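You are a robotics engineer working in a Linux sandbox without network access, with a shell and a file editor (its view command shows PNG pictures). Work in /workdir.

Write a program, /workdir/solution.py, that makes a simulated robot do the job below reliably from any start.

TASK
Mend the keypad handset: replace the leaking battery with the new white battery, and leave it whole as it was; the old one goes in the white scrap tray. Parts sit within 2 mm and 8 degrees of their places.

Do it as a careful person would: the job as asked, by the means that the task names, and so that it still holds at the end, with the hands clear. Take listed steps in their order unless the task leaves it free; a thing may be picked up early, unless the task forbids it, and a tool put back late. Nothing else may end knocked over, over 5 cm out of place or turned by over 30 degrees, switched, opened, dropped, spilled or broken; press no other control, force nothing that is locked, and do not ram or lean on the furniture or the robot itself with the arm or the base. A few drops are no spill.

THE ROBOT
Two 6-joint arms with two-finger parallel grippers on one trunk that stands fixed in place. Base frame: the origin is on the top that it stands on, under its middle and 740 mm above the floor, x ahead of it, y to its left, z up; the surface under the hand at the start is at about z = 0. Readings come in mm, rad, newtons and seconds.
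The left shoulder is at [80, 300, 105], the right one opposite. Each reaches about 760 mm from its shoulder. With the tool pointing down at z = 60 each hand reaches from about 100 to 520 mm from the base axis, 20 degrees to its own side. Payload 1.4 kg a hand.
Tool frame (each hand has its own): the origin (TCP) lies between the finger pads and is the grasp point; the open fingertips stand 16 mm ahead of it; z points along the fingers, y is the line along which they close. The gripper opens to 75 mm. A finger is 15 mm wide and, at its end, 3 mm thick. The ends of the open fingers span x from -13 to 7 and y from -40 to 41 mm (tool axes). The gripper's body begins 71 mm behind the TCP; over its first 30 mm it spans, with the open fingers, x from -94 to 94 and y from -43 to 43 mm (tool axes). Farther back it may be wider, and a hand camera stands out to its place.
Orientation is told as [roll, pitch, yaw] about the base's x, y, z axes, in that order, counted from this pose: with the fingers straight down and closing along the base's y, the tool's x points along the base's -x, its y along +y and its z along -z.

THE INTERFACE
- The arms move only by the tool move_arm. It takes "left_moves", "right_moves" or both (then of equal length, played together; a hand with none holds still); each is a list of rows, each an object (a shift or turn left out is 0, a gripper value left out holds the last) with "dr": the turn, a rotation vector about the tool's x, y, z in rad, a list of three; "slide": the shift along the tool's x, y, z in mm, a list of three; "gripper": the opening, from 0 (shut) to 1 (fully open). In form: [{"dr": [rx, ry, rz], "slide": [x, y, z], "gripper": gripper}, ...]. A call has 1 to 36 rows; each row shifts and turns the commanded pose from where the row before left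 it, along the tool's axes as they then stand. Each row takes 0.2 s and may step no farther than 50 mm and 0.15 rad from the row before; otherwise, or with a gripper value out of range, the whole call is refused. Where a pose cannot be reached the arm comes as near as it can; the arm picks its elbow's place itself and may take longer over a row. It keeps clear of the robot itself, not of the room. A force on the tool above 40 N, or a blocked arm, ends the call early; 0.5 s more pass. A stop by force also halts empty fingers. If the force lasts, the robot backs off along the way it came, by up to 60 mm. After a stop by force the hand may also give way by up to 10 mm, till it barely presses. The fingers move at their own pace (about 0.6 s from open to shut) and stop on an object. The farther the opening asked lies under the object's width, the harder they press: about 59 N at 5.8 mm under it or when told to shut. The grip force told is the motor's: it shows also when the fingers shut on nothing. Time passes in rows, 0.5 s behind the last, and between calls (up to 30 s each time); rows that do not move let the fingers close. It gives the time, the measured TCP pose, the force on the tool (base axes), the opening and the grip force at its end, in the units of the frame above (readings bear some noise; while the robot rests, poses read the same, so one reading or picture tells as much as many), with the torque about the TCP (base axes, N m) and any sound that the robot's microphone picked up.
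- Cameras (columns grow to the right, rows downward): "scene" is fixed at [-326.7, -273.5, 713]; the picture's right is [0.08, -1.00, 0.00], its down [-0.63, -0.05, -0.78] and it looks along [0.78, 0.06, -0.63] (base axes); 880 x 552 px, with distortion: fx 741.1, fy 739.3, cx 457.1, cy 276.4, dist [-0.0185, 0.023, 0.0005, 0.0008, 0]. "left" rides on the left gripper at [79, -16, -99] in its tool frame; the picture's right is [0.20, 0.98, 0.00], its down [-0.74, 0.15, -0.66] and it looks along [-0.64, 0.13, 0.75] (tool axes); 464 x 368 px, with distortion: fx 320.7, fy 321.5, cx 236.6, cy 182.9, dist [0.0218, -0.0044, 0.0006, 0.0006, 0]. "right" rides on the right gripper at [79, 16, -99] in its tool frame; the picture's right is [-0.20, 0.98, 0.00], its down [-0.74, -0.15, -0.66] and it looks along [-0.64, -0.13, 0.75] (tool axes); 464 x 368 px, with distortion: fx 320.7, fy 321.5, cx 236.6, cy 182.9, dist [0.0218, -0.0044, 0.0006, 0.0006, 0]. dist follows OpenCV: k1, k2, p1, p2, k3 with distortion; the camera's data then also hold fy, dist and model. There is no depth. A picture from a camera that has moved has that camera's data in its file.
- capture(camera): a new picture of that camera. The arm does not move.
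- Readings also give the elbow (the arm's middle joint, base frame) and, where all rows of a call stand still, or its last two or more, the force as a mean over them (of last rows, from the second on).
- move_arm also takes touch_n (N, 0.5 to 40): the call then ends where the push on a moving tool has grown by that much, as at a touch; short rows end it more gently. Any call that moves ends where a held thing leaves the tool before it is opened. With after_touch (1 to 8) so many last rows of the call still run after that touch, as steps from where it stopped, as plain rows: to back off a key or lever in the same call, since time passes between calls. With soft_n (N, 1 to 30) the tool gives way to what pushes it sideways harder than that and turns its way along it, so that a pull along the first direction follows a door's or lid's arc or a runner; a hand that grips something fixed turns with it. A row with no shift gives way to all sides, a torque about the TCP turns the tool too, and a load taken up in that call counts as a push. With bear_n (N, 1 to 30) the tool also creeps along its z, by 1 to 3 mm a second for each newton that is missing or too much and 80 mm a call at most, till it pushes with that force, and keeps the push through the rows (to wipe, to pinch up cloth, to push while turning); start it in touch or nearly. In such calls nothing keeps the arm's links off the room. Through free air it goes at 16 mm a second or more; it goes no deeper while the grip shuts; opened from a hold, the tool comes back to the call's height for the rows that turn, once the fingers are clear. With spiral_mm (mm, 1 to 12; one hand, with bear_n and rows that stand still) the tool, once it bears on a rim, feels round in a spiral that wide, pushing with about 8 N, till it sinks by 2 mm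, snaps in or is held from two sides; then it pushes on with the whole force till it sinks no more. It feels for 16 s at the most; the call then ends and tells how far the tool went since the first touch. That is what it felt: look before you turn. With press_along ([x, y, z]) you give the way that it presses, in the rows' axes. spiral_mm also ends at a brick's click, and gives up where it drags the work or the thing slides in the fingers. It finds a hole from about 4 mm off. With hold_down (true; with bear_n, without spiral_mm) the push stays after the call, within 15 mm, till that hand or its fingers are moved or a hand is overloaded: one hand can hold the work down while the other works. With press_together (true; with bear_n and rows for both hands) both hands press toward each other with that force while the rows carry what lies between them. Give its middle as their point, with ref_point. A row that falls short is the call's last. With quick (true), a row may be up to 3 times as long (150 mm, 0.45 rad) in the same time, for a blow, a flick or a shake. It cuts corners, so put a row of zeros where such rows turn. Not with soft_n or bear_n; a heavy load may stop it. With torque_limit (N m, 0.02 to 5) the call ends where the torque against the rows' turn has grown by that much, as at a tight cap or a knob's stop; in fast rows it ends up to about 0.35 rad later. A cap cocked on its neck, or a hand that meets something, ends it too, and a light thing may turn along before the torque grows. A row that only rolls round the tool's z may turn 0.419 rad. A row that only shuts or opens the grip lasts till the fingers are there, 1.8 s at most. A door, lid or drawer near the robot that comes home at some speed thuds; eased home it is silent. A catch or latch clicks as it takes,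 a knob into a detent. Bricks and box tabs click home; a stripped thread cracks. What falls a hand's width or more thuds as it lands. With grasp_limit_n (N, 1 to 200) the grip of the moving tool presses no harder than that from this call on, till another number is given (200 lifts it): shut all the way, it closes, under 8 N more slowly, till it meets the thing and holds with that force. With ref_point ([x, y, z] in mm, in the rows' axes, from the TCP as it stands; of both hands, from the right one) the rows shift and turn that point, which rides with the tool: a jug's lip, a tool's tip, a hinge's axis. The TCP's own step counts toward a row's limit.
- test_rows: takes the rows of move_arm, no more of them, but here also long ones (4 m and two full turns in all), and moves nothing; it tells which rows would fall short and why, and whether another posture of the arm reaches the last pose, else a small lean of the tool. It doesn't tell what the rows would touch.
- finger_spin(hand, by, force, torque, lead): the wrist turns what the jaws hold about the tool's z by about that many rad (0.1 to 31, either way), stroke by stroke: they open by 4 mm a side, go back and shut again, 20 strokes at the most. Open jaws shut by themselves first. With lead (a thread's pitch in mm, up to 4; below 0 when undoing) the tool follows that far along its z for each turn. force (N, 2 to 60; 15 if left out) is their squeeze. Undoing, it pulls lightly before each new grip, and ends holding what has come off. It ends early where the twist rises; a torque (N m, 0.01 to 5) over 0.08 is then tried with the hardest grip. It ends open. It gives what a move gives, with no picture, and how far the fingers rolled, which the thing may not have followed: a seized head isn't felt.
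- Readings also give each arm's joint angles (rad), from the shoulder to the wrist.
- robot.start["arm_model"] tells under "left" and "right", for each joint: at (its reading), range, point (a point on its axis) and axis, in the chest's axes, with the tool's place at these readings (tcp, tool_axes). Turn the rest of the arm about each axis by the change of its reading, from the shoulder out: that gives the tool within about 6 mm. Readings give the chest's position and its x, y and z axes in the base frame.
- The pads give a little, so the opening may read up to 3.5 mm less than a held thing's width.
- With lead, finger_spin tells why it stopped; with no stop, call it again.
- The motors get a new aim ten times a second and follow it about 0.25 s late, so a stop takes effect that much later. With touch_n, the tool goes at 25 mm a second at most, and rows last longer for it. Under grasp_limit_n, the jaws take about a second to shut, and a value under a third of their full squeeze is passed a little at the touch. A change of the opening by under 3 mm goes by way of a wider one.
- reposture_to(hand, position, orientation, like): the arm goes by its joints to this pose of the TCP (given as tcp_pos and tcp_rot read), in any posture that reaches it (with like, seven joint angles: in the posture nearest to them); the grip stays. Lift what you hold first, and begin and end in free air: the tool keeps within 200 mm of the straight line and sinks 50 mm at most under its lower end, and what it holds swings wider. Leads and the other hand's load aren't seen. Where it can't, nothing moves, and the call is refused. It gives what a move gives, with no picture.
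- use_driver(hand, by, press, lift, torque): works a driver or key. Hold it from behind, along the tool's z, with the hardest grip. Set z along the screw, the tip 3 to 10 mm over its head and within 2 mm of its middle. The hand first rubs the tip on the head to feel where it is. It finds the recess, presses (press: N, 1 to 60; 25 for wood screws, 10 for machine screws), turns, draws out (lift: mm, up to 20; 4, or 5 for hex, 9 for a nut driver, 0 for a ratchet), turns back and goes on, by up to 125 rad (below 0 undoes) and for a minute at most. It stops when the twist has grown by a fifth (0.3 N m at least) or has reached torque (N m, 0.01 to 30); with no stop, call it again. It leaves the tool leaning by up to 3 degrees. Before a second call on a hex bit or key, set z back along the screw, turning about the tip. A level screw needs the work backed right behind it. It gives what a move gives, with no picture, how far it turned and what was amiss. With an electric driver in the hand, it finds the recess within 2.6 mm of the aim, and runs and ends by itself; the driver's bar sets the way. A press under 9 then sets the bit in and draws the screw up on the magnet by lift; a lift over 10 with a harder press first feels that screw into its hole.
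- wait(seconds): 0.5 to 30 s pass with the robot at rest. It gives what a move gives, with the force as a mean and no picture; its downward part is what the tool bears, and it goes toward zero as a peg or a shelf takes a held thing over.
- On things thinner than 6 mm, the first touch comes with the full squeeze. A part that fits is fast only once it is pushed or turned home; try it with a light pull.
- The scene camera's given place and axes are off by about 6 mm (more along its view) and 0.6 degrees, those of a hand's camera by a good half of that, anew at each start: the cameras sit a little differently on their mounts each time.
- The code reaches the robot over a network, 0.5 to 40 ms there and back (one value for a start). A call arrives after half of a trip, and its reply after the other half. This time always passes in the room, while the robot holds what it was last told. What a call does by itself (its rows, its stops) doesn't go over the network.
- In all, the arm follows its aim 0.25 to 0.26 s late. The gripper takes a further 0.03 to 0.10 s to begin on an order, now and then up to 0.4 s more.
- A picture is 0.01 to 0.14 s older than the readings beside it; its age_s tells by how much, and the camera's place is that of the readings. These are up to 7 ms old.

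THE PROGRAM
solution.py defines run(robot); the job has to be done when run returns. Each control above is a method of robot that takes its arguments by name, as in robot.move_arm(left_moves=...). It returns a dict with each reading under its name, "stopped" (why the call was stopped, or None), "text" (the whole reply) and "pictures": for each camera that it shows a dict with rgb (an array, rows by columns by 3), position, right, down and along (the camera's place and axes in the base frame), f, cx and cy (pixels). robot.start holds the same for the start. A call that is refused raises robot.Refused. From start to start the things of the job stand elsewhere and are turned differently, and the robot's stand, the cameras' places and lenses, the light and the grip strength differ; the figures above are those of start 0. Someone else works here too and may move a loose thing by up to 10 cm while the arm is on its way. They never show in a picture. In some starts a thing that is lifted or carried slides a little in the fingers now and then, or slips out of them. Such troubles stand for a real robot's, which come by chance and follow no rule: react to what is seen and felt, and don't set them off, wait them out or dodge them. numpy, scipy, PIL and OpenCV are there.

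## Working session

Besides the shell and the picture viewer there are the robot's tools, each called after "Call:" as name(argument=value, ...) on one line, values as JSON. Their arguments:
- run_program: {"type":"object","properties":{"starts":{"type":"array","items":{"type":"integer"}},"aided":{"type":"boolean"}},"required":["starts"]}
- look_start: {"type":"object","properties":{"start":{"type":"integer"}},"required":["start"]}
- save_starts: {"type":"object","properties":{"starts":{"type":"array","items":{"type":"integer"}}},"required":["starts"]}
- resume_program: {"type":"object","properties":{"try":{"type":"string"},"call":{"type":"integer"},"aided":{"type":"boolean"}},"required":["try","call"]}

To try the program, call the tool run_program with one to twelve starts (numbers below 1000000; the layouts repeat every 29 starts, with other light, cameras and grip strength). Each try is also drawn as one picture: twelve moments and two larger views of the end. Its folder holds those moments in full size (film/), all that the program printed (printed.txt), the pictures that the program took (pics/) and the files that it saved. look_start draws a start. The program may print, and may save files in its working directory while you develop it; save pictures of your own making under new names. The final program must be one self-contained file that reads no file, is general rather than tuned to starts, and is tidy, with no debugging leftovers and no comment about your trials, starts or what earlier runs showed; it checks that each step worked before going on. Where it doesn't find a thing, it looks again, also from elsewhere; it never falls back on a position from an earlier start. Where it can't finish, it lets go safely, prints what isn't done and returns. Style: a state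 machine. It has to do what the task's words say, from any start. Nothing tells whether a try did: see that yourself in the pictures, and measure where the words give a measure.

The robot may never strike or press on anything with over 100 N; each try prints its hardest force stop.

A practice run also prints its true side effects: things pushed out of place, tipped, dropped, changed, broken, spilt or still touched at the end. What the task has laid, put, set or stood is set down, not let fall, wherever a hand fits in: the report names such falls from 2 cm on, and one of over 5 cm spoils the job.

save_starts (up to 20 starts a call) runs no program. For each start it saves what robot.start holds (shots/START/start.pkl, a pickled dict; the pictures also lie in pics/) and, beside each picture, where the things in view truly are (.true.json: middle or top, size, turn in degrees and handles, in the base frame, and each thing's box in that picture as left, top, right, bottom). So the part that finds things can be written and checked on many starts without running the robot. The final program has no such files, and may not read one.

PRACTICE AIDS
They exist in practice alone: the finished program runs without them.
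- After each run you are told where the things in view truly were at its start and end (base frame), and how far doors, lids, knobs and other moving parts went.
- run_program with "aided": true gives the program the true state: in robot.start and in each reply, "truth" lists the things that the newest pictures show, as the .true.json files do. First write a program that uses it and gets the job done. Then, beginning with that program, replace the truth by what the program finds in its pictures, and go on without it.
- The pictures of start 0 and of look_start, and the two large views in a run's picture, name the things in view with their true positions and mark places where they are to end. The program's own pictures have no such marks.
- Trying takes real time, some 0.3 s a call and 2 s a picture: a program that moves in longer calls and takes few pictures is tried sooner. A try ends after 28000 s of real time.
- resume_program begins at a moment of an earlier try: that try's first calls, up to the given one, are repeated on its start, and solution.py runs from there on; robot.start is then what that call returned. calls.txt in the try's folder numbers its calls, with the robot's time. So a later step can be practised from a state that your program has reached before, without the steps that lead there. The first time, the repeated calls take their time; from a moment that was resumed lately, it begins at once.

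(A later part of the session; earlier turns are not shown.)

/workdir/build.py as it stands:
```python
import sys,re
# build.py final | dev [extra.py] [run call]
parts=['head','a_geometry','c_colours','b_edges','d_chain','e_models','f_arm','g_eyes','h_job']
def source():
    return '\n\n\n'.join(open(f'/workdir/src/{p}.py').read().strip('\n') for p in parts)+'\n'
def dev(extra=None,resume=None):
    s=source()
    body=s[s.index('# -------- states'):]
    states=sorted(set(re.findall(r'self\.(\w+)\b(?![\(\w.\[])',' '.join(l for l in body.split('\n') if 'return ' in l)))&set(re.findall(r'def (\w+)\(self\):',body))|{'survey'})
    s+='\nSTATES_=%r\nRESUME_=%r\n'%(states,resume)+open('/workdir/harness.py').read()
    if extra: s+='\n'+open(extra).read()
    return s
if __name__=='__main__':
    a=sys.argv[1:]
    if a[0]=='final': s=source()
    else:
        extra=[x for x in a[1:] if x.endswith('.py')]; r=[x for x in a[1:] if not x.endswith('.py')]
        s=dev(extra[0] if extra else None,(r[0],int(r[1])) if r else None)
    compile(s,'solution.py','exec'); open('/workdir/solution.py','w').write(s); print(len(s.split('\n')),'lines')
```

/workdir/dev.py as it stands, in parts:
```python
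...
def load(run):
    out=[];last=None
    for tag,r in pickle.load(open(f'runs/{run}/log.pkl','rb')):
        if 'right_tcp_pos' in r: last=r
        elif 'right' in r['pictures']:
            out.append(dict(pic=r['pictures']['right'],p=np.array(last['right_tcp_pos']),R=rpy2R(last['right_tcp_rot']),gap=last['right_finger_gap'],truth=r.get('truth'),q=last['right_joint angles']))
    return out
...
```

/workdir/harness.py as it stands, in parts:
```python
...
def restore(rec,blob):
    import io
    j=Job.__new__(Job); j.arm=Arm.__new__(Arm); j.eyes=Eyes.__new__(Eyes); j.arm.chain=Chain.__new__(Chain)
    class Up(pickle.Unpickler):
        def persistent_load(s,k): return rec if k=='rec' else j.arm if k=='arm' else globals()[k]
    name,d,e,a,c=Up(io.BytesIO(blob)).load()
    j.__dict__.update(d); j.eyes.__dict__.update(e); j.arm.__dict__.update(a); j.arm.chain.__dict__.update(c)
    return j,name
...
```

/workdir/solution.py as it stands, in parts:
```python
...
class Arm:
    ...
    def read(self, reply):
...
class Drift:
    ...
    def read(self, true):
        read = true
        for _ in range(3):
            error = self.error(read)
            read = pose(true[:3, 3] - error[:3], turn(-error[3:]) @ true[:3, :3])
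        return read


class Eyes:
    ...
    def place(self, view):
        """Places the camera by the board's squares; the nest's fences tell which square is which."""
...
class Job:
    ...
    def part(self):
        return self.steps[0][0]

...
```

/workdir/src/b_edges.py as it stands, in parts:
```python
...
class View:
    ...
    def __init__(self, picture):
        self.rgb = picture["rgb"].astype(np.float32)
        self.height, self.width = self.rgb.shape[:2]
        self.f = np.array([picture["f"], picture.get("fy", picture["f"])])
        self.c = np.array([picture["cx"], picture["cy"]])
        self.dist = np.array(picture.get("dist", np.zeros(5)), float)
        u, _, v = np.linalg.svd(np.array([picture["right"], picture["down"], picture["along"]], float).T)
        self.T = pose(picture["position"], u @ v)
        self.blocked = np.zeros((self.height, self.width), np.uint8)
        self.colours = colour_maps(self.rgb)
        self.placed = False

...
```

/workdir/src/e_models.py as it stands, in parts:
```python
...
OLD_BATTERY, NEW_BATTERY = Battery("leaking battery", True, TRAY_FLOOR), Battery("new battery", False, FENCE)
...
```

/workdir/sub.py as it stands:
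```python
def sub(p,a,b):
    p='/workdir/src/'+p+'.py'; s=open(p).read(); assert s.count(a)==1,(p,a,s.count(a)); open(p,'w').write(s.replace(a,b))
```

```bash
cd /workdir && python ev.py '033_*' | cut -c1-190; grep -n "set_down\|sight new" runs/033_start88/trace.txt | cut -c1-140 | sed -n 1,30p; python - <<'EOF'
import pickle,cv2,numpy as np,sys
sys.path.insert(0,'/workdir')
import build
G={}; exec(build.dev(),G); globals().update({k:v for k,v in G.items() if k[0]!='_'})
ims=[]
for rn in ('033_start85','033_start86','033_start88'):
    S=pickle.load(open(f'runs/{rn}/snaps.pkl','rb'))
    for k in sorted(S):
        j,name=restore(None,S[k])
        if name=='carry' and j.part is NEW_BATTERY:
            ims.append(np.kron(j.eyes.clear[40:240,40:240]*255,np.ones((2,2))).astype(np.uint8)); break
cv2.imwrite('v/a.png',np.hstack(ims))
EOF
```

```text
033_start85  gre-A:SviGulcdi yel-A:iGulcdi lea-S:iGlcdi new-H:iGl new-A:lcdi X | unplaced 0
       #101 FORCED trouble in carry
033_start86  gre-A:SviGulcdi yel-A:iGulcdi lea-S:iGlcdi new-H:iGlca new-A:lcdi X | unplaced 0
       #110 FORCED trouble in enter
033_start87  gre-A:SviGulcdi yel-A:iGullX | unplaced 0
       #59 FORCED trouble in carry
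       #61 FORCED trouble in carry
       #61 stopped in row 2 (right hand): the force on the tool changed by as much as was asked; the commanded
033_start88  gre-A:SviGulcdi yel-A:iGulcdi lea-S:iGlcdi new-H:iGlc new-A:di new-H:iGlcaeoi yel-H:iGlcaeoiPi gre-H:iGlcaeoiPi lea-S:i X | unplaced 0
       #128 SLID [0.0, -0.1, -0.0, 1.0, 0.2, 359.5]
033_start89  gre-A:SviGulcdi yel-A:iGulcdi lea-S:iGlcdi new-H:iGlc new-A:iGlcdi new-H:iGlcaeoi yel-H:iGlc yel-A:di yel-H:iGlcaeoiPi gre-H:iGlc gre-A:di gre-H:iGlcaeoiPi lea-S:i X | unplaced 
7:    sight new battery False None 
13:    sight new battery True (-140.14 -80.00 12.75 | 0.0 -0.0 0.1) 0.72/74 0.72/74 0.57/74 0.95/74 0.95/74 0.95/74 0.36/55 0.40/55
56:== set_down [green cover set aside] call 34 t=53.2
95:== set_down [yellow lid set aside] call 60 t=78.6
131:== set_down [leaking battery put in the scrap tray] call 82 t=102.5
148:    sight new battery True (-140.14 -80.02 12.76 | -0.0 0.0 -0.0) 0.91/100 0.97/100
153:    sight new battery True (-140.17 -80.05 12.75 | -0.0 0.0 -0.0) 0.86/100 0.93/100
156:    sight new battery True (-140.15 -80.03 12.75 | -0.0 0.0 -0.0) 0.85/100 0.88/100
171:== set_down [new battery set aside] call 108 t=133.7
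181:    sight new battery True (117.69 -96.99 6.00 | -0.0 0.0 108.9) 0.95/100 0.95/100
185:    sight new battery True (117.72 -97.03 6.00 | 0.0 0.0 108.9) 0.94/100 0.94/100
190:    sight new battery True (117.69 -96.96 5.99 | -0.0 -0.0 108.9) 0.96/100 0.96/100
193:    sight new battery True (117.70 -96.95 5.99 | -0.0 -0.0 108.9) 0.95/100 0.96/100
219:    sight new battery True (13.87 -0.38 13.76 | 0.0 0.0 -179.5) 0.97/100 0.97/100
```

View /workdir/v/a.png

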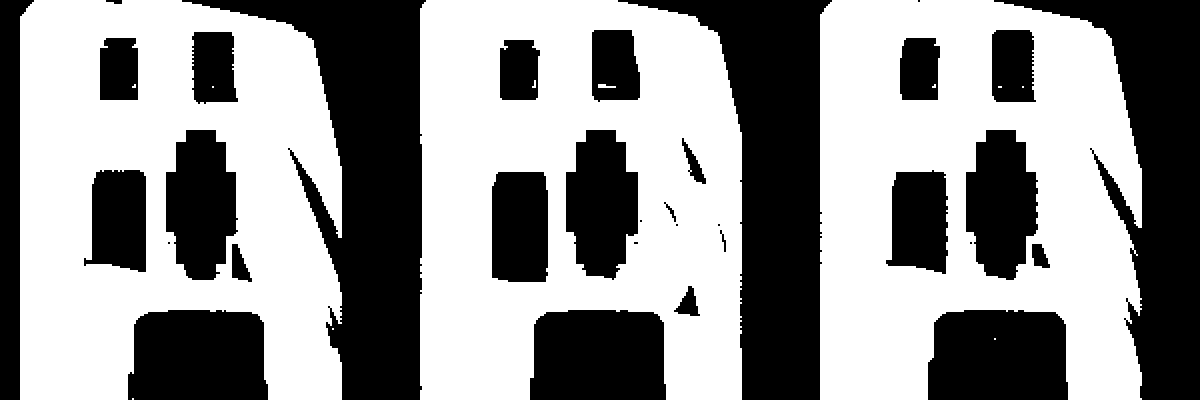

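```bash
cd /workdir && awk '/== lift \[new battery fitted/{c++} c==1' runs/033_start89/trace.txt | grep -v "move miss" | head -40 | cut -c1-200
```

```text
== lift [new battery fitted] call 99 t=123.4
  look#101 hand (-128.90 -79.61 32.87 | 0.0 -0.1 -0.0) d1.0 hold (-10.74 -0.06 5.41 | 0.3 0.1 0.2) 0.93/73 hs(0.4 -0.3 0.2) err (-154.15 -78.91 24.50 | 0.4 -0.0 -0.0)
== carry [new battery fitted] call 101 t=125.0
== inspect [new battery set aside] call 102 t=127.3
  look#104 hand (-51.26 -88.96 42.51 | -0.0 -0.2 -0.2) d1.3
    truth [-47.  -89.    9.7] 1.0 16
    sight new battery True (-48.33 -88.95 12.99 | -0.7 -14.8 0.8) 0.37/100 0.54/100 0.56/100 0.53/100 0.67/100 0.67/100 0.62/100 0.32/66
== grasp [new battery set aside] call 104 t=128.6
    plan [ 0.  5. 48.] 
  look#106 hand (-46.76 -88.98 15.93 | -0.0 -15.2 0.3) d3.2
    truth [-47.  -89.    9.7] 1.0 16
    sight new battery True (-48.58 -88.93 12.80 | -0.3 -15.6 0.8) 1.00/100
  look#108 hand (-46.19 -88.60 7.61 | -0.3 -15.7 0.9) d0.7
    truth [-47.  -89.    9.7] 1.0 16
    sight new battery True (-48.59 -88.97 12.82 | 0.1 -15.8 0.9) 1.00/100
    grip (0,) {'grasp_limit_n': 30} (-46.18 -88.07 7.60 | -0.1 -15.7 0.8) F [-2.4 -0.2  0.9] gap 33.5
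  look#110 hand (-46.30 -88.23 7.26 | -0.3 -15.7 1.0) d0.4
== lift [new battery set aside] call 110 t=136.9
  look#112 hand (-47.23 -88.00 41.33 | -0.2 -15.5 1.2) d1.1 hold (-0.62 0.02 6.03 | 0.8 0.1 0.1) 0.97/65 err (-165.39 16.44 40.97 | 0.5 -15.4 1.2)
== carry [new battery set aside] call 112 t=138.5
  look#114 hand (-4.58 -37.76 32.57 | -1.0 -0.9 -0.2) d2.3 hold (-0.60 0.00 6.03 | 1.0 0.0 0.1) 0.97/65 err (-81.50 -103.46 32.59 | -0.1 -0.8 -0.2)
  look#116 hand (36.95 11.75 34.08 | -0.9 -0.1 0.2) d0.7 hold (-0.62 -0.01 6.03 | 1.0 -0.1 0.1) 0.89/65 err (-39.80 -54.08 34.11 | 0.1 -0.2 0.2)
  look#118 hand (76.23 65.99 32.44 | -1.1 0.2 0.0) d1.0 hold (-0.61 0.00 6.03 | 1.1 0.0 0.2) 0.94/65 err (-0.36 0.12 32.47 | -0.0 0.2 0.1)
== set_down [new battery set aside] call 118 t=145.6
  look#120 hand (70.08 66.58 1.69 | -1.3 0.5 -0.1) d1.9 hold (-0.77 0.00 6.03 | 0.9 -0.4 0.2) 1.00/65 err (-2.64 0.73 1.73 | -0.4 0.0 -0.0)
  look#122 hand (73.19 68.90 0.78 | -0.7 -0.2 0.3) d2.5 hold (-0.77 -0.00 6.03 | 0.9 -0.4 0.2) 1.00/65 err (0.40 2.97 0.81 | 0.3 -0.6 0.4)
    grip (46,)  (72.83 69.22 0.75 | -0.8 -0.3 0.3) F [-0.1 -0.2 -0.4] gap 46.1
== inspect [new battery set aside] call 123 t=150.8
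  look#126 hand (72.65 70.04 39.67 | -0.1 -0.1 0.8) d2.1
    sight new battery True (72.50 69.06 6.00 | -0.0 0.0 0.6) 1.00/100 1.00/100
== inspect [new battery fitted] call 126 t=153.2
  look#128 hand (71.31 68.83 42.02 | 0.0 0.3 0.6) d0.5
    sight new battery True (72.50 69.08 6.00 | -0.0 0.0 0.5) 1.00/100 1.00/100
== grasp [new battery fitted] call 128 t=154.7
    plan [ 0.  5. 48.] 
  look#130 hand (70.14 68.02 4.64 | -0.2 0.7 0.5) d2.0
    sight new battery True (72.44 69.06 5.99 | 0.0 0.0 0.6) 1.00/100 1.00/100
  look#132 hand (71.39 68.02 7.92 | -0.2 0.4 0.6) d1.2
    sight new battery True (72.46 69.06 5.99 | 0.0 0.0 0.6) 1.00/100 1.00/100
  look#134 hand (70.57 67.62 -0.08 | -0.2 0.4 0.6) d1.6
```

```bash
cd /workdir && grep -n -A6 "== carry \[new battery fitted\] call 101" runs/033_start89/trace.txt | cut -c1-250; python - <<'EOF'
import pickle
log=pickle.load(open('/workdir/runs/033_start89/log.pkl','rb'))
for k in (98,100,102):
    n,a,r=log[k]; print(k,n,{x:y for x,y in a.items() if x!='right_moves'},len(a.get('right_moves',[])),[ [round(v) for v in m['slide']] for m in a.get('right_moves',[])]); print([l for l in r['text'].split('\n') if not l.startswith(('left','chest'))])
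EOF
```

```text
164:== carry [new battery fitted] call 101 t=125.0
165-    move miss [ 0.84  0.09 -0.54] [ 0.08 -0.06 -0.14] F [-0.8  0.1  0.2] gap 29.0
166-== inspect [new battery set aside] call 102 t=127.3
167-    move miss [ 2.37 -0.    0.6 ] [-0.03 -0.22 -0.  ] F [1.4 1.1 1.3] gap 74.6
168-  look#104 hand (-51.26 -88.96 42.51 | -0.0 -0.2 -0.2) d1.3
169-    truth [-47.  -89.    9.7] 1.0 16
170-    sight new battery True (-48.33 -88.95 12.99 | -0.7 -14.8 0.8) 0.37/100 0.54/100 0.56/100 0.53/100 0.67/100 0.67/100 0.62/100 0.32/66
98 move_arm {'grasp_limit_n': 30} 1 [[0, 2, -4]]
['t: 123.4', 'right_tcp_pos: [230.4, -236.4, 33.3]', 'right_tcp_rot: [0.021, -0.028, 0.019]', 'right_wrist_force: [1.8, 0.6, 0.6]', 'right_torque: [0.02, 0.0, 0.06]', 'right_finger_gap: 33.1', 'right_gripper_force: 25.4', 'right_joint angles: [0.281, -0.148, 0.0, 2.33, 0.929, 1.559, 0.262]', 'right_elbow: [40.9, -304.8, 366.5]', "right joints allow a turn about the tool's z of: [1.92, -2.618]"]
100 move_arm {} 2 [[-1, 1, -18], [0, 0, -13]]
['t: 125.0', 'right_tcp_pos: [230.3, -237.7, 59.3]', 'right_tcp_rot: [0.022, -0.034, 0.019]', 'right_wrist_force: [-0.1, 0.5, -1.9]', 'right_torque: [0.04, -0.01, -0.04]', 'right_finger_gap: 33.1', 'right_gripper_force: 25.4', 'right_joint angles: [0.278, -0.188, 0.0, 2.255, 1.038, 1.557, 0.257]', 'right_elbow: [31.1, -308.0, 366.4]', "right joints allow a turn about the tool's z of: [1.92, -2.443]"]
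102 move_arm {} 5 [[-21, -4, 7], [-17, -3, 1], [-17, -2, 1], [-12, -3, 0], [-17, -2, 1]]
['t: 127.3', 'right_tcp_pos: [317.3, -246.8, 58.6]', 'right_tcp_rot: [0.014, -0.04, 0.016]', 'right_wrist_force: [-0.8, 0.1, 0.2]', 'right_torque: [-0.01, -0.05, -0.02]', 'right_finger_gap: 29.0', 'right_gripper_force: 0.0', 'right_joint angles: [0.173, 0.126, 0.0, 1.953, 1.023, 1.562, 0.157]', 'right_elbow: [112.3, -291.5, 366.8]', "right joints allow a turn about the tool's z of: [1.92, -2.269]"]
```

```bash
cd /workdir && python - <<'EOF'
import pickle,glob,re,numpy as np
rows={}
for rn in sorted(glob.glob('runs/03[0-3]_*')):
    log=pickle.load(open(rn+'/log.pkl','rb'))
    held=False
    for k,(n,a,r) in enumerate(log):
        if n!='move_arm': continue
        g=a['right_moves'][0].get('gripper')
        if g is not None: held=(g==0 and 'grasp_limit_n' in a); first=True
        if held and r['right_finger_gap']>20:
            gap=r['right_finger_gap']; key='bat' if gap<37 else 'lid' if gap<45 else 'cover'
            rows.setdefault((key,first),[]).append((r['right_gripper_force'],gap,rn[5:],k))
        first=False
for k,v in rows.items():
    v.sort(); print(k,len(v),'low',v[:4],'high',v[-1],'gaps',min(x[1] for x in v),max(x[1] for x in v))
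EOF
```

```text
('cover', True) 112 low [(49.2, 49.1, '033_start88', 22), (49.7, 49.3, '033_start88', 189), (49.8, 49.1, '030_start59', 22), (50.0, 49.0, '031_start74', 207)] high (60.6, 49.1, '032_start84', 22) gaps 48.8 50.3
('cover', False) 691 low [(0.3, 49.5, '033_start89', 32), (49.2, 49.0, '031_start74', 220), (49.3, 49.1, '033_start88', 29), (49.4, 49.1, '033_start88', 31)] high (60.9, 49.2, '030_start55', 28) gaps 48.8 49.5
('lid', True) 110 low [(49.6, 40.8, '031_start74', 51), (49.7, 40.9, '031_start74', 170), (49.7, 41.0, '031_start74', 149), (49.8, 41.1, '033_start88', 154)] high (60.1, 40.9, '032_start84', 141) gaps 40.4 44.5
('lid', False) 716 low [(0.0, 41.8, '030_start53', 123), (0.0, 42.0, '033_start87', 58), (0.1, 41.8, '032_start68', 143), (0.1, 41.9, '030_start61', 54)] high (60.6, 41.2, '032_start77', 161) gaps 40.4 42.0
('bat', True) 106 low [(0.0, 22.9, '031_start65', 142), (0.0, 27.6, '031_start73', 189), (0.0, 27.9, '031_start65', 227), (0.0, 31.5, '031_start65', 125)] high (31.1, 33.1, '030_start62', 102) gaps 20.1 34.4
('bat', False) 540 low [(0.0, 29.0, '033_start89', 102), (25.1, 33.2, '030_start60', 76), (25.1, 33.2, '030_start60', 78), (25.3, 33.1, '032_start83', 125)] high (31.9, 33.3, '032_start83', 129) gaps 29.0 33.5
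```

```bash
cd /workdir && python - <<'EOF'
import pickle,glob,re,numpy as np
for rn in sorted(glob.glob('runs/0[23][0-9]_*')):
    if rn<'runs/027': continue
    try: log=pickle.load(open(rn+'/log.pkl','rb'))
    except: continue
    held=False
    mv=[(k,a,r) for k,(n,a,r) in enumerate(log) if n=='move_arm']
    for i,(k,a,r) in enumerate(mv):
        g=a['right_moves'][0].get('gripper')
        if g is not None: held=(g==0 and 'grasp_limit_n' in a); first=True
        if held and not first and r['right_finger_gap']>20 and r['right_gripper_force']<(24 if r['right_finger_gap']<37 else 45):
            print(rn[5:],k,[(x[2]['right_finger_gap'],x[2]['right_gripper_force'],x[2]['t']) for x in mv[i-1:i+2]],r['stopped'])
        first=False
EOF
```

```text
029_start40 75 [(33.3, 26.6, 85.6), (33.5, 0.3, 87.1), (33.2, 26.4, 89.5)] None
029_start41 126 [(41.1, 59.0, 135.2), (41.6, 0.8, 136.7), (40.9, 59.1, 138.9)] None
030_start53 123 [(40.7, 53.9, 139.5), (41.8, 0.0, 140.9), (41.0, 53.4, 143.3)] None
030_start61 54 [(40.8, 57.2, 72.8), (41.9, 0.1, 73.5), (41.1, 57.1, 75.3)] None
032_start68 143 [(40.8, 51.4, 159.4), (41.8, 0.1, 161.6), (40.8, 50.7, 163.2)] None
033_start87 58 [(41.2, 59.0, 75.2), (42.0, 0.0, 76.0), (40.8, 59.3, 77.3)] None
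033_start89 32 [(48.8, 57.8, 51.9), (49.5, 0.3, 52.6), (49.2, 57.4, 55.0)] None
033_start89 102 [(33.1, 25.4, 125.0), (29.0, 0.0, 127.3), (74.6, 0.0, 128.6)] None
```

```bash
cd /workdir && cat > e3.py <<'EOF'
from sub import sub
sub('h_job','''    """A state machine: each state is a method that returns the next state."""
''','''    """A state machine: each state is a method that returns the next state.

    survey -> inspect -> grasp -> unsnap -> lift -> carry -> set_down -> inspect ... -> leave
                                                          -> align -> enter -> lower -> inspect -> press

    Each step begins and ends in inspect, and so does each mishap. The next step follows only
    once the part has been seen in its place.
    """
''')
sub('h_job','''            left = dict.fromkeys(f"{part.name} {aim}" for part, aim in self.steps)
''','''            left = [f"{part.name} {aim}" for part, aim in self.steps[:-1] or self.steps]
''')
EOF
python e3.py && python build.py final && python -c "
import ast;ast.parse(open('/workdir/solution.py').read())" && grep -n "print\|open(" solution.py
```

```text
1382 lines
447:    """The board's printed squares round a point."""
995:            print(f"Stopped: {trouble}. Not done: {', '.join(left)}.")
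```

Call:
run_program(starts=[200,201,202,203,204,205,206,207,208,209,210,211])

```text
start 200: the program ran to its end; ended at 216 s after 184 calls; force stops 0; side effects: none; picture: runs/034_start200/film.png
truly, at the start (base frame, mm): new white battery middle [220.0, -240.0, 19.0], turned 0.0 degrees; green battery cover middle [375.0, -160.0, 23.0], turned 0.0 degrees; scrap top [510.0, -160.0, 13.0], turned 0.0 degrees; red work board middle [360.0, -180.0, 8.0], turned 0.0 degrees; keypad handset middle [360.0, -160.0, 19.0], turned 0.0 degrees; battery change leaflet middle [327.0, 133.0, 133.0], turned 8.0 degrees; white scrap tray middle [510.0, -160.0, 19.0], turned 0.0 degrees; yellow polishing cloth middle [789.0, 108.0, 16.0]
truly, at the end (base frame, mm): green battery cover middle [375.0, -160.0, 23.0], turned 0.0 degrees; leaking battery middle [513.0, -159.0, 16.0], turned 0.0 degrees; scrap top [510.0, -160.0, 13.0], turned 0.0 degrees; white scrap tray middle [510.0, -160.0, 19.0], turned 0.0 degrees; keypad handset middle [360.0, -160.0, 19.0], turned 0.0 degrees; red work board middle [360.0, -180.0, 8.0], turned 0.0 degrees; battery change leaflet middle [327.0, 133.0, 133.0], turned 8.0 degrees; yellow polishing cloth middle [789.0, 108.0, 16.0]

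start 201: the program ran to its end; ended at 208 s after 180 calls; force stops 0; side effects: none; picture: runs/034_start201/film.png
truly, at the start (base frame, mm): new white battery middle [220.0, -240.0, 19.0], turned 0.0 degrees; green battery cover middle [375.0, -160.0, 23.0], turned 0.0 degrees; scrap top [510.0, -160.0, 13.0], turned 0.0 degrees; battery change leaflet middle [419.0, 162.0, 133.0], turned 15.0 degrees; red work board middle [360.0, -180.0, 8.0], turned 0.0 degrees; keypad handset middle [360.0, -160.0, 19.0], turned 0.0 degrees; white scrap tray middle [510.0, -160.0, 19.0], turned 0.0 degrees; yellow polishing cloth middle [789.0, 108.0, 16.0]
truly, at the end (base frame, mm): green battery cover middle [374.0, -160.0, 23.0], turned 0.0 degrees; leaking battery middle [509.0, -160.0, 16.0], turned 0.0 degrees; scrap top [510.0, -160.0, 13.0], turned 0.0 degrees; white scrap tray middle [510.0, -160.0, 19.0], turned 0.0 degrees; battery change leaflet middle [419.0, 162.0, 133.0], turned 15.0 degrees; keypad handset middle [360.0, -160.0, 19.0], turned 0.0 degrees; red work board middle [360.0, -180.0, 8.0], turned 0.0 degrees; yellow polishing cloth middle [789.0, 108.0, 16.0]

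start 202: the program ran to its end; ended at 224 s after 189 calls; force stops 0; side effects: none; picture: runs/034_start202/film.png
truly, at the start (base frame, mm): new white battery middle [220.0, -240.0, 19.0], turned 0.0 degrees; green battery cover middle [375.0, -160.0, 23.0], turned 0.0 degrees; scrap top [510.0, -160.0, 13.0], turned 0.0 degrees; red work board middle [360.0, -180.0, 8.0], turned 0.0 degrees; keypad handset middle [360.0, -160.0, 19.0], turned 0.0 degrees; battery change leaflet middle [419.0, 145.0, 133.0], turned -13.0 degrees; white scrap tray middle [510.0, -160.0, 19.0], turned 0.0 degrees
truly, at the end (base frame, mm): green battery cover middle [374.0, -160.0, 23.0], turned 0.0 degrees; leaking battery middle [511.0, -161.0, 16.0], turned 0.0 degrees; scrap top [510.0, -161.0, 13.0], turned 0.0 degrees; white scrap tray middle [510.0, -161.0, 19.0], turned 0.0 degrees; keypad handset middle [360.0, -160.0, 19.0], turned 0.0 degrees; red work board middle [360.0, -180.0, 8.0], turned 0.0 degrees; battery change leaflet middle [419.0, 145.0, 133.0], turned -13.0 degrees; yellow polishing cloth middle [789.0, 108.0, 16.0]

start 203: the program ran to its end; ended at 211 s after 181 calls; force stops 0; side effects: none; picture: runs/034_start203/film.png
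truly, at the start (base frame, mm): new white battery middle [220.0, -240.0, 19.0], turned 0.0 degrees; green battery cover middle [375.0, -160.0, 23.0], turned 0.0 degrees; scrap top [510.0, -160.0, 13.0], turned 0.0 degrees; red work board middle [360.0, -180.0, 8.0], turned 0.0 degrees; keypad handset middle [360.0, -160.0, 19.0], turned 0.0 degrees; battery change leaflet middle [376.0, 128.0, 133.0], turned -10.0 degrees; white scrap tray middle [510.0, -160.0, 19.0], turned 0.0 degrees; yellow polishing cloth middle [789.0, 108.0, 16.0]
truly, at the end (base frame, mm): green battery cover middle [375.0, -160.0, 23.0], turned 0.0 degrees; leaking battery middle [512.0, -160.0, 16.0], turned 0.0 degrees; scrap top [510.0, -160.0, 13.0], turned 0.0 degrees; white scrap tray middle [510.0, -160.0, 19.0], turned 0.0 degrees; keypad handset middle [360.0, -160.0, 19.0], turned 0.0 degrees; red work board middle [360.0, -180.0, 8.0], turned 0.0 degrees; battery change leaflet middle [376.0, 128.0, 133.0], turned -10.0 degrees; yellow polishing cloth middle [789.0, 108.0, 16.0]

start 204: the program ran to its end; ended at 268 s after 227 calls; force stops 0; side effects: none; picture: runs/034_start204/film.png
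truly, at the start (base frame, mm): new white battery middle [220.0, -240.0, 19.0], turned 0.0 degrees; green battery cover middle [375.0, -160.0, 23.0], turned 0.0 degrees; scrap top [510.0, -160.0, 13.0], turned 0.0 degrees; red work board middle [360.0, -180.0, 8.0], turned 0.0 degrees; keypad handset middle [360.0, -160.0, 19.0], turned 0.0 degrees; white scrap tray middle [510.0, -160.0, 19.0], turned 0.0 degrees; battery change leaflet middle [295.0, 110.0, 133.0], turned 3.0 degrees
truly, at the end (base frame, mm): green battery cover middle [374.0, -160.0, 23.0], turned 0.0 degrees; leaking battery middle [511.0, -160.0, 16.0], turned 0.0 degrees; scrap top [510.0, -160.0, 13.0], turned 0.0 degrees; white scrap tray middle [510.0, -160.0, 19.0], turned 0.0 degrees; keypad handset middle [360.0, -160.0, 19.0], turned 0.0 degrees; red work board middle [360.0, -180.0, 8.0], turned 0.0 degrees; battery change leaflet middle [295.0, 110.0, 133.0], turned 3.0 degrees; yellow polishing cloth middle [789.0, 108.0, 16.0]

start 205: the program ran to its end; ended at 225 s after 192 calls; force stops 0; side effects: none; picture: runs/034_start205/film.png
truly, at the start (base frame, mm): new white battery middle [220.0, -240.0, 19.0], turned 0.0 degrees; green battery cover middle [375.0, -160.0, 23.0], turned 0.0 degrees; scrap top [510.0, -160.0, 13.0], turned 0.0 degrees; battery change leaflet middle [404.0, 148.0, 133.0], turned 0.0 degrees; red work board middle [360.0, -180.0, 8.0], turned 0.0 degrees; keypad handset middle [360.0, -160.0, 19.0], turned 0.0 degrees; white scrap tray middle [510.0, -160.0, 19.0], turned 0.0 degrees; yellow polishing cloth middle [789.0, 108.0, 16.0]
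truly, at the end (base frame, mm): green battery cover middle [374.0, -160.0, 23.0], turned 0.0 degrees; leaking battery middle [511.0, -162.0, 16.0], turned 0.0 degrees; scrap top [510.0, -160.0, 13.0], turned 0.0 degrees; white scrap tray middle [510.0, -160.0, 19.0], turned 0.0 degrees; battery change leaflet middle [404.0, 148.0, 133.0], turned 0.0 degrees; keypad handset middle [360.0, -160.0, 19.0], turned 0.0 degrees; red work board middle [360.0, -180.0, 8.0], turned 0.0 degrees; yellow polishing cloth middle [789.0, 108.0, 16.0]

start 206: the program ran to its end; ended at 217 s after 179 calls; force stops 0; side effects: none; picture: runs/034_start206/film.png
truly, at the start (base frame, mm): new white battery middle [220.0, -240.0, 19.0], turned 0.0 degrees; green battery cover middle [375.0, -160.0, 23.0], turned 0.0 degrees; scrap top [510.0, -160.0, 13.0], turned 0.0 degrees; battery change leaflet middle [395.0, 154.0, 133.0], turned -8.0 degrees; red work board middle [360.0, -180.0, 8.0], turned 0.0 degrees; keypad handset middle [360.0, -160.0, 19.0], turned 0.0 degrees; white scrap tray middle [510.0, -160.0, 19.0], turned 0.0 degrees; yellow polishing cloth middle [789.0, 108.0, 16.0]
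truly, at the end (base frame, mm): green battery cover middle [374.0, -160.0, 23.0], turned 0.0 degrees; leaking battery middle [512.0, -159.0, 16.0], turned 0.0 degrees; scrap top [510.0, -160.0, 13.0], turned 0.0 degrees; white scrap tray middle [510.0, -160.0, 19.0], turned 0.0 degrees; battery change leaflet middle [395.0, 154.0, 133.0], turned -8.0 degrees; keypad handset middle [360.0, -160.0, 19.0], turned 0.0 degrees; red work board middle [360.0, -180.0, 8.0], turned 0.0 degrees; yellow polishing cloth middle [789.0, 108.0, 16.0]

start 207: the program ran to its end; ended at 245 s after 208 calls; force stops 0; side effects: none; picture: runs/034_start207/film.png
truly, at the start (base frame, mm): new white battery middle [220.0, -240.0, 19.0], turned 0.0 degrees; green battery cover middle [375.0, -160.0, 23.0], turned 0.0 degrees; scrap top [510.0, -160.0, 13.0], turned 0.0 degrees; red work board middle [360.0, -180.0, 8.0], turned 0.0 degrees; keypad handset middle [360.0, -160.0, 19.0], turned 0.0 degrees; white scrap tray middle [510.0, -160.0, 19.0], turned 0.0 degrees; battery change leaflet middle [318.0, 117.0, 133.0], turned -6.0 degrees; yellow polishing cloth middle [789.0, 108.0, 16.0]
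truly, at the end (base frame, mm): green battery cover middle [374.0, -160.0, 23.0], turned 0.0 degrees; leaking battery middle [511.0, -161.0, 16.0], turned 1.0 degrees; scrap top [510.0, -160.0, 13.0], turned 0.0 degrees; white scrap tray middle [510.0, -160.0, 19.0], turned 0.0 degrees; keypad handset middle [360.0, -160.0, 19.0], turned 0.0 degrees; red work board middle [360.0, -180.0, 8.0], turned 0.0 degrees; battery change leaflet middle [318.0, 117.0, 133.0], turned -6.0 degrees; yellow polishing cloth middle [789.0, 108.0, 16.0]

start 208: the program ran to its end; ended at 216 s after 178 calls; force stops 0; side effects: none; picture: runs/034_start208/film.png
truly, at the start (base frame, mm): new white battery middle [220.0, -240.0, 19.0], turned 0.0 degrees; green battery cover middle [375.0, -160.0, 23.0], turned 0.0 degrees; scrap top [510.0, -160.0, 13.0], turned 0.0 degrees; battery change leaflet middle [384.0, 163.0, 133.0], turned 4.0 degrees; red work board middle [360.0, -180.0, 8.0], turned 0.0 degrees; keypad handset middle [360.0, -160.0, 19.0], turned 0.0 degrees; white scrap tray middle [510.0, -160.0, 19.0], turned 0.0 degrees; grey work board middle [625.0, 70.0, -156.0], turned 0.0 degrees; yellow polishing cloth middle [789.0, 108.0, 16.0]
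truly, at the end (base frame, mm): green battery cover middle [375.0, -160.0, 23.0], turned 0.0 degrees; leaking battery middle [511.0, -160.0, 16.0], turned -1.0 degrees; scrap top [510.0, -160.0, 13.0], turned 0.0 degrees; white scrap tray middle [510.0, -160.0, 19.0], turned 0.0 degrees; battery change leaflet middle [384.0, 163.0, 133.0], turned 4.0 degrees; keypad handset middle [360.0, -160.0, 19.0], turned 0.0 degrees; red work board middle [360.0, -180.0, 8.0], turned 0.0 degrees; grey work board middle [625.0, 70.0, -156.0], turned 0.0 degrees; yellow polishing cloth middle [789.0, 108.0, 16.0]

start 209: the program ran to its end; ended at 239 s after 198 calls; force stops 0; side effects: none; picture: runs/034_start209/film.png
truly, at the start (base frame, mm): new white battery middle [220.0, -240.0, 19.0], turned 0.0 degrees; green battery cover middle [375.0, -160.0, 23.0], turned 0.0 degrees; scrap top [510.0, -160.0, 13.0], turned 0.0 degrees; red work board middle [360.0, -180.0, 8.0], turned 0.0 degrees; battery change leaflet middle [405.0, 168.0, 133.0], turned -6.0 degrees; keypad handset middle [360.0, -160.0, 19.0], turned 0.0 degrees; white scrap tray middle [510.0, -160.0, 19.0], turned 0.0 degrees
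truly, at the end (base frame, mm): green battery cover middle [374.0, -160.0, 23.0], turned 0.0 degrees; leaking battery middle [511.0, -161.0, 16.0], turned 0.0 degrees; scrap top [510.0, -160.0, 13.0], turned 0.0 degrees; white scrap tray middle [510.0, -160.0, 19.0], turned 0.0 degrees; battery change leaflet middle [405.0, 168.0, 133.0], turned -6.0 degrees; keypad handset middle [360.0, -160.0, 19.0], turned 0.0 degrees; red work board middle [360.0, -180.0, 8.0], turned 0.0 degrees; yellow polishing cloth middle [789.0, 108.0, 16.0]

start 210: the program ran to its end; ended at 300 s after 270 calls; force stops 0; side effects: none; picture: runs/034_start210/film.png
truly, at the start (base frame, mm): new white battery middle [220.0, -240.0, 19.0], turned 0.0 degrees; green battery cover middle [375.0, -160.0, 23.0], turned 0.0 degrees; scrap top [510.0, -160.0, 13.0], turned 0.0 degrees; red work board middle [360.0, -180.0, 8.0], turned 0.0 degrees; keypad handset middle [360.0, -160.0, 19.0], turned 0.0 degrees; battery change leaflet middle [411.0, 123.0, 133.0], turned -6.0 degrees; white scrap tray middle [510.0, -160.0, 19.0], turned 0.0 degrees; yellow polishing cloth middle [789.0, 108.0, 16.0]
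truly, at the end (base frame, mm): green battery cover middle [374.0, -160.0, 23.0], turned 0.0 degrees; leaking battery middle [517.0, -159.0, 16.0], turned 0.0 degrees; scrap top [510.0, -160.0, 13.0], turned 0.0 degrees; white scrap tray middle [510.0, -160.0, 19.0], turned 0.0 degrees; keypad handset middle [360.0, -160.0, 19.0], turned 0.0 degrees; red work board middle [360.0, -180.0, 8.0], turned 0.0 degrees; battery change leaflet middle [411.0, 123.0, 133.0], turned -6.0 degrees; yellow polishing cloth middle [789.0, 108.0, 16.0]

start 211: the program ran to its end; ended at 209 s after 182 calls; force stops 0; side effects: none; picture: runs/034_start211/film.png
truly, at the start (base frame, mm): new white battery middle [220.0, -240.0, 19.0], turned 0.0 degrees; green battery cover middle [375.0, -160.0, 23.0], turned 0.0 degrees; scrap top [510.0, -160.0, 13.0], turned 0.0 degrees; battery change leaflet middle [380.0, 169.0, 133.0], turned 2.0 degrees; red work board middle [360.0, -180.0, 8.0], turned 0.0 degrees; keypad handset middle [360.0, -160.0, 19.0], turned 0.0 degrees; white scrap tray middle [510.0, -160.0, 19.0], turned 0.0 degrees; yellow polishing cloth middle [789.0, 108.0, 16.0]
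truly, at the end (base frame, mm): green battery cover middle [374.0, -160.0, 23.0], turned 0.0 degrees; leaking battery middle [509.0, -160.0, 16.0], turned 0.0 degrees; scrap top [510.0, -160.0, 13.0], turned 0.0 degrees; white scrap tray middle [510.0, -160.0, 19.0], turned 0.0 degrees; battery change leaflet middle [380.0, 169.0, 133.0], turned 2.0 degrees; keypad handset middle [360.0, -160.0, 19.0], turned 0.0 degrees; red work board middle [360.0, -180.0, 8.0], turned 0.0 degrees; yellow polishing cloth middle [789.0, 108.0, 16.0]
```

```bash
cd /workdir; ls runs/034_start210 runs/034_start210/pics | head -20; ls runs/034_start210/pics | wc -l; sed -n '20,32p' runs/034_start210/calls.txt | cut -c1-260; cat runs/034_start210/printed.txt | head; cat runs/034_start210/pics/$(ls runs/034_start210/pics | grep json | sed -n 20p) | head -c 700
```

```text
runs/034_start210:
calls.txt
film
film.png
pics
printed.txt
solution.py

runs/034_start210/pics:
000_left.json
000_left.png
000_right.json
000_right.png
000_scene.json
000_scene.png
002_right.json
002_right.png
003_right.json
003_right.png
006_right.json
224
20 41.8 s move_arm
21 41.8 s capture
22 43.4 s move_arm
23 43.4 s capture
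24 44.9 s move_arm
25 44.9 s capture
26 47.1 s move_arm
27 47.1 s capture
28 49.0 s move_arm
29 49.7 s move_arm
30 50.5 s move_arm
31 51.2 s move_arm
32 52.0 s move_arm
{"position": [289.7, -227.6, 124.4], "right": [0.1673, 0.9851, 0.0387], "down": [0.6909, -0.1453, 0.7082], "along": [0.7033, -0.0917, -0.705], "f": 320.7, "cx": 236.6, "cy": 182.9, "fy": 321.5, "dist": [0.0218, -0.0044, 0.0006, 0.0006, 0], "model": "radial", "age_s": 0.026}
```

View /workdir/runs/034_start210/film.png

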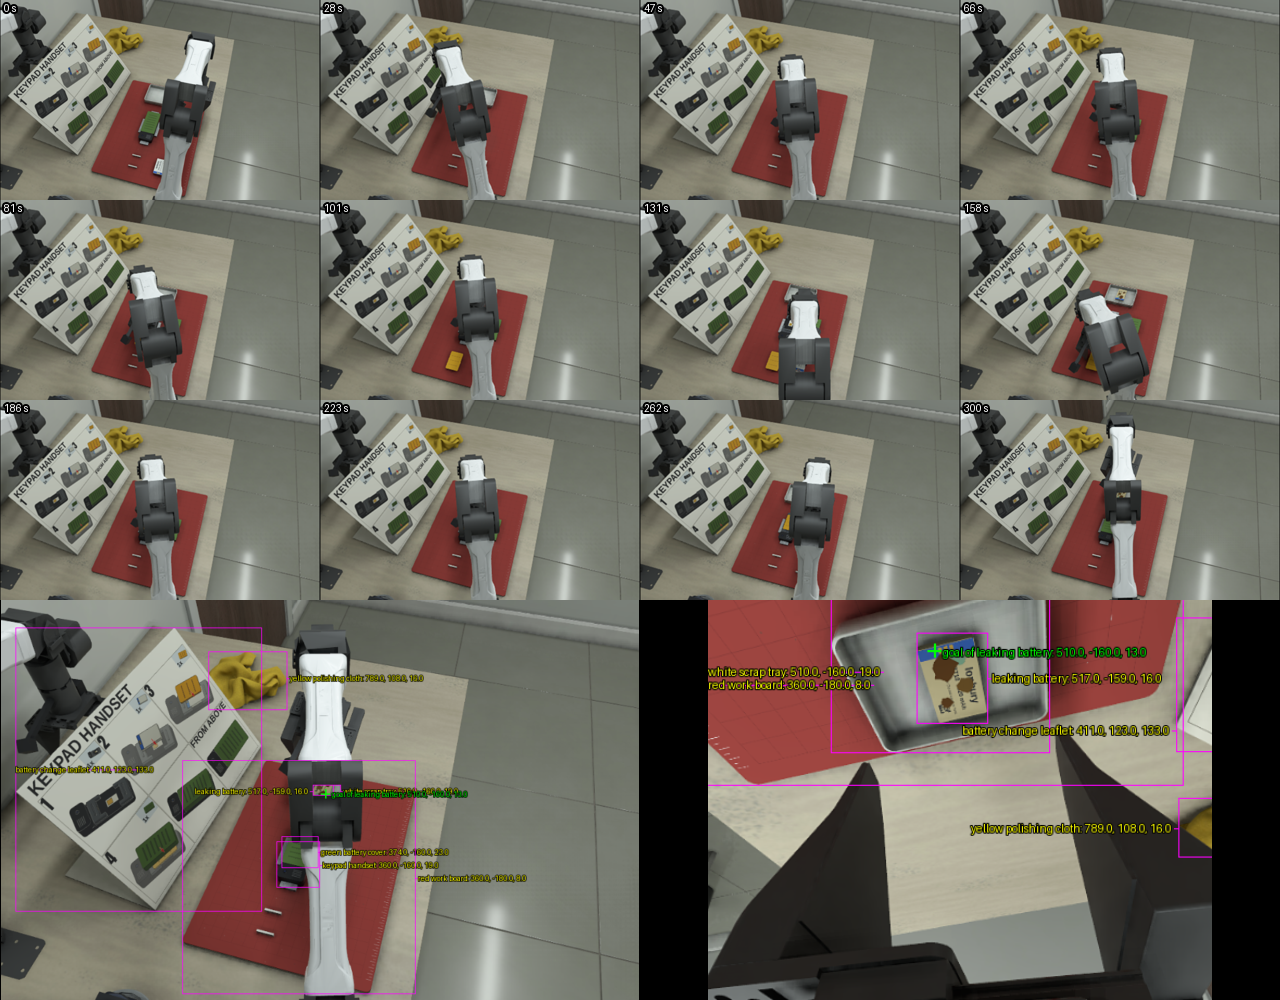

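```bash
cd /workdir && cat > chk.py <<'EOF'
# montage of the last hover pictures of battery, lid and cover in the bay, from a run's own pictures
import sys,glob,json,cv2,numpy as np,build
G={}; exec(build.source(),G)
rows=[]
for rn in sorted(glob.glob('runs/'+sys.argv[1])):
    P=[(int(f.split('/')[-1][:3]),np.array(json.load(open(f))['position']),f[:-4]+'png') for f in sorted(glob.glob(rn+'/pics/*_right.json'))]
    ref=P[-2][1]; seq=[]
    for k,p,f in P:
        if np.abs(p-ref)[:2].max()<9 and abs(p-ref)[2]<4.5:
            im=cv2.imread(f); c=G['colour_maps'](im[...,::-1].astype(np.float32)); box=np.s_[110:190,235:315]
            g,y,b=(c[G[n]][box].mean() for n in('GREEN','YELLOW','BROWN'))
            seq.append((k,'C' if g>.4 else 'L' if y>.6 else 'o' if b>.05 else 'N' if im[box].mean()>110 else '-',im))
    print(rn[5:],' '.join(f'{t}{k}' for k,t,_ in seq))
    row=[]
    for t in 'NLC':
        m=[s for s in seq if s[1]==t]; im=m[-1][2][30:240,190:360].copy() if m else np.zeros((210,170,3),np.uint8)
        if m: cv2.putText(im,f'{rn[-3:]}#{m[-1][0]}',(2,205),0,.45,(255,255,255),1)
        row.append(im)
    rows.append(np.hstack(row))
while len(rows)%3: rows.append(rows[0]*0)
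cv2.imwrite('v/a.png',np.vstack([np.hstack(rows[i:i+3]) for i in range(0,len(rows),3)]))
EOF
python chk.py '034_*'
```

```text
034_start200 C20 o51 -82 -138 o166 o175 C201 C209
034_start201 C19 o51 -86 -137 o163 o172 C196 C203
034_start202 C20 o50 o84 -143 o169 o178 C206 C214
034_start203 o51 -81 -132 o157 o166 C197 C204
034_start204 C20 o57 -90 -142 o170 o179 C247 C255
034_start205 C20 o58 -89 -147 o173 o181 C209 C217
034_start206 C20 o50 o83 -136 o164 o173 C203
034_start207 -16 o110 o234
034_start208 -104 -201
034_start209 -111 -224
034_start210 C19 o56 -91 -144 o174 o219 o250 o258 C292 C300
034_start211 C20 o51 -82 -134 o162 o171 C199 C207
```

View /workdir/v/a.png

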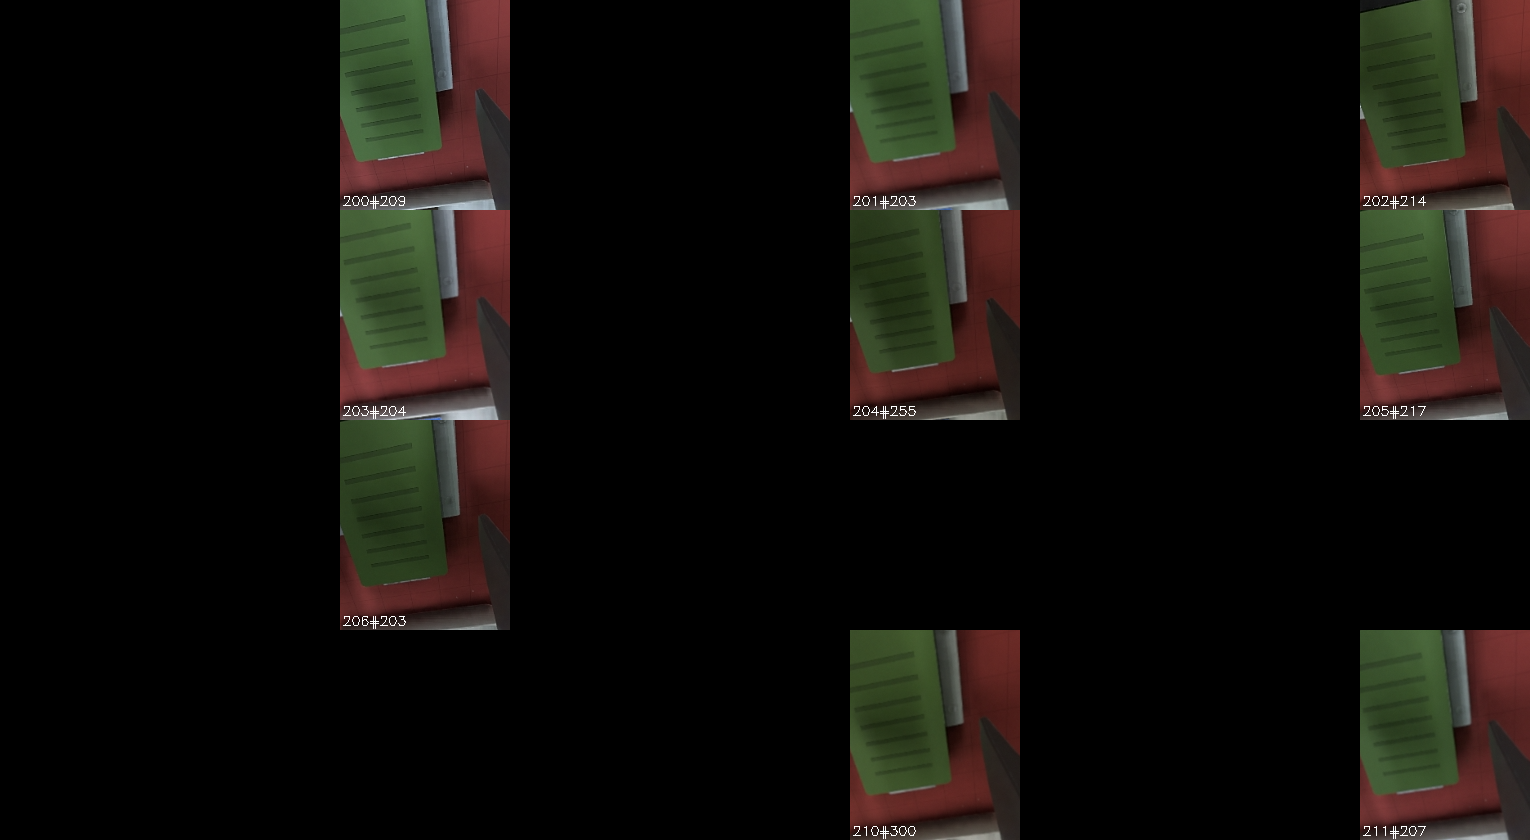

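```bash
cd /workdir && python - <<'EOF'
s=open('chk.py').read()
s=s.replace("ref=P[-2][1]; seq=[]","ref=[p for k,p,f in P if p[0]<P[-1][1][0]-40 or abs(p[1]-P[-1][1][1])>70][-1][:]; seq=[]")
s=s.replace("box=np.s_[110:190,235:315]","box=np.s_[85:140,208:250]").replace("[30:240,190:360]","[10:220,140:310]")
open('chk.py','w').write(s)
EOF
python chk.py '034_*'
```

```text
034_start200 C20 L51 o82 N138 L166 L175 C201 C209
034_start201 C19 L51 o86 N137 L163 L172 C196 C203
034_start202 C20 L50 o84 N143 L169 L178 C206 C214
034_start203 L51 o81 N132 L157 L166 C197 C204
034_start204 C20 L57 o90 -142 L170 L179 C247 C255
034_start205 C20 L58 o89 N147 L173 L181 C209 C217
034_start206 C20 L50 o83 N136 L164 L173 C203
034_start207 C19 L52 o82 -139 L187 L196 C219 C227
034_start208 L50 o81 -138 L163 L172 C199
034_start209 C20 L56 o88 -147 L177 L186 C222
034_start210 C19 L56 o91 N144 L174 L219 L250 L258 C292 C300
034_start211 C20 L51 o82 N134 L162 L171 C199 C207
```

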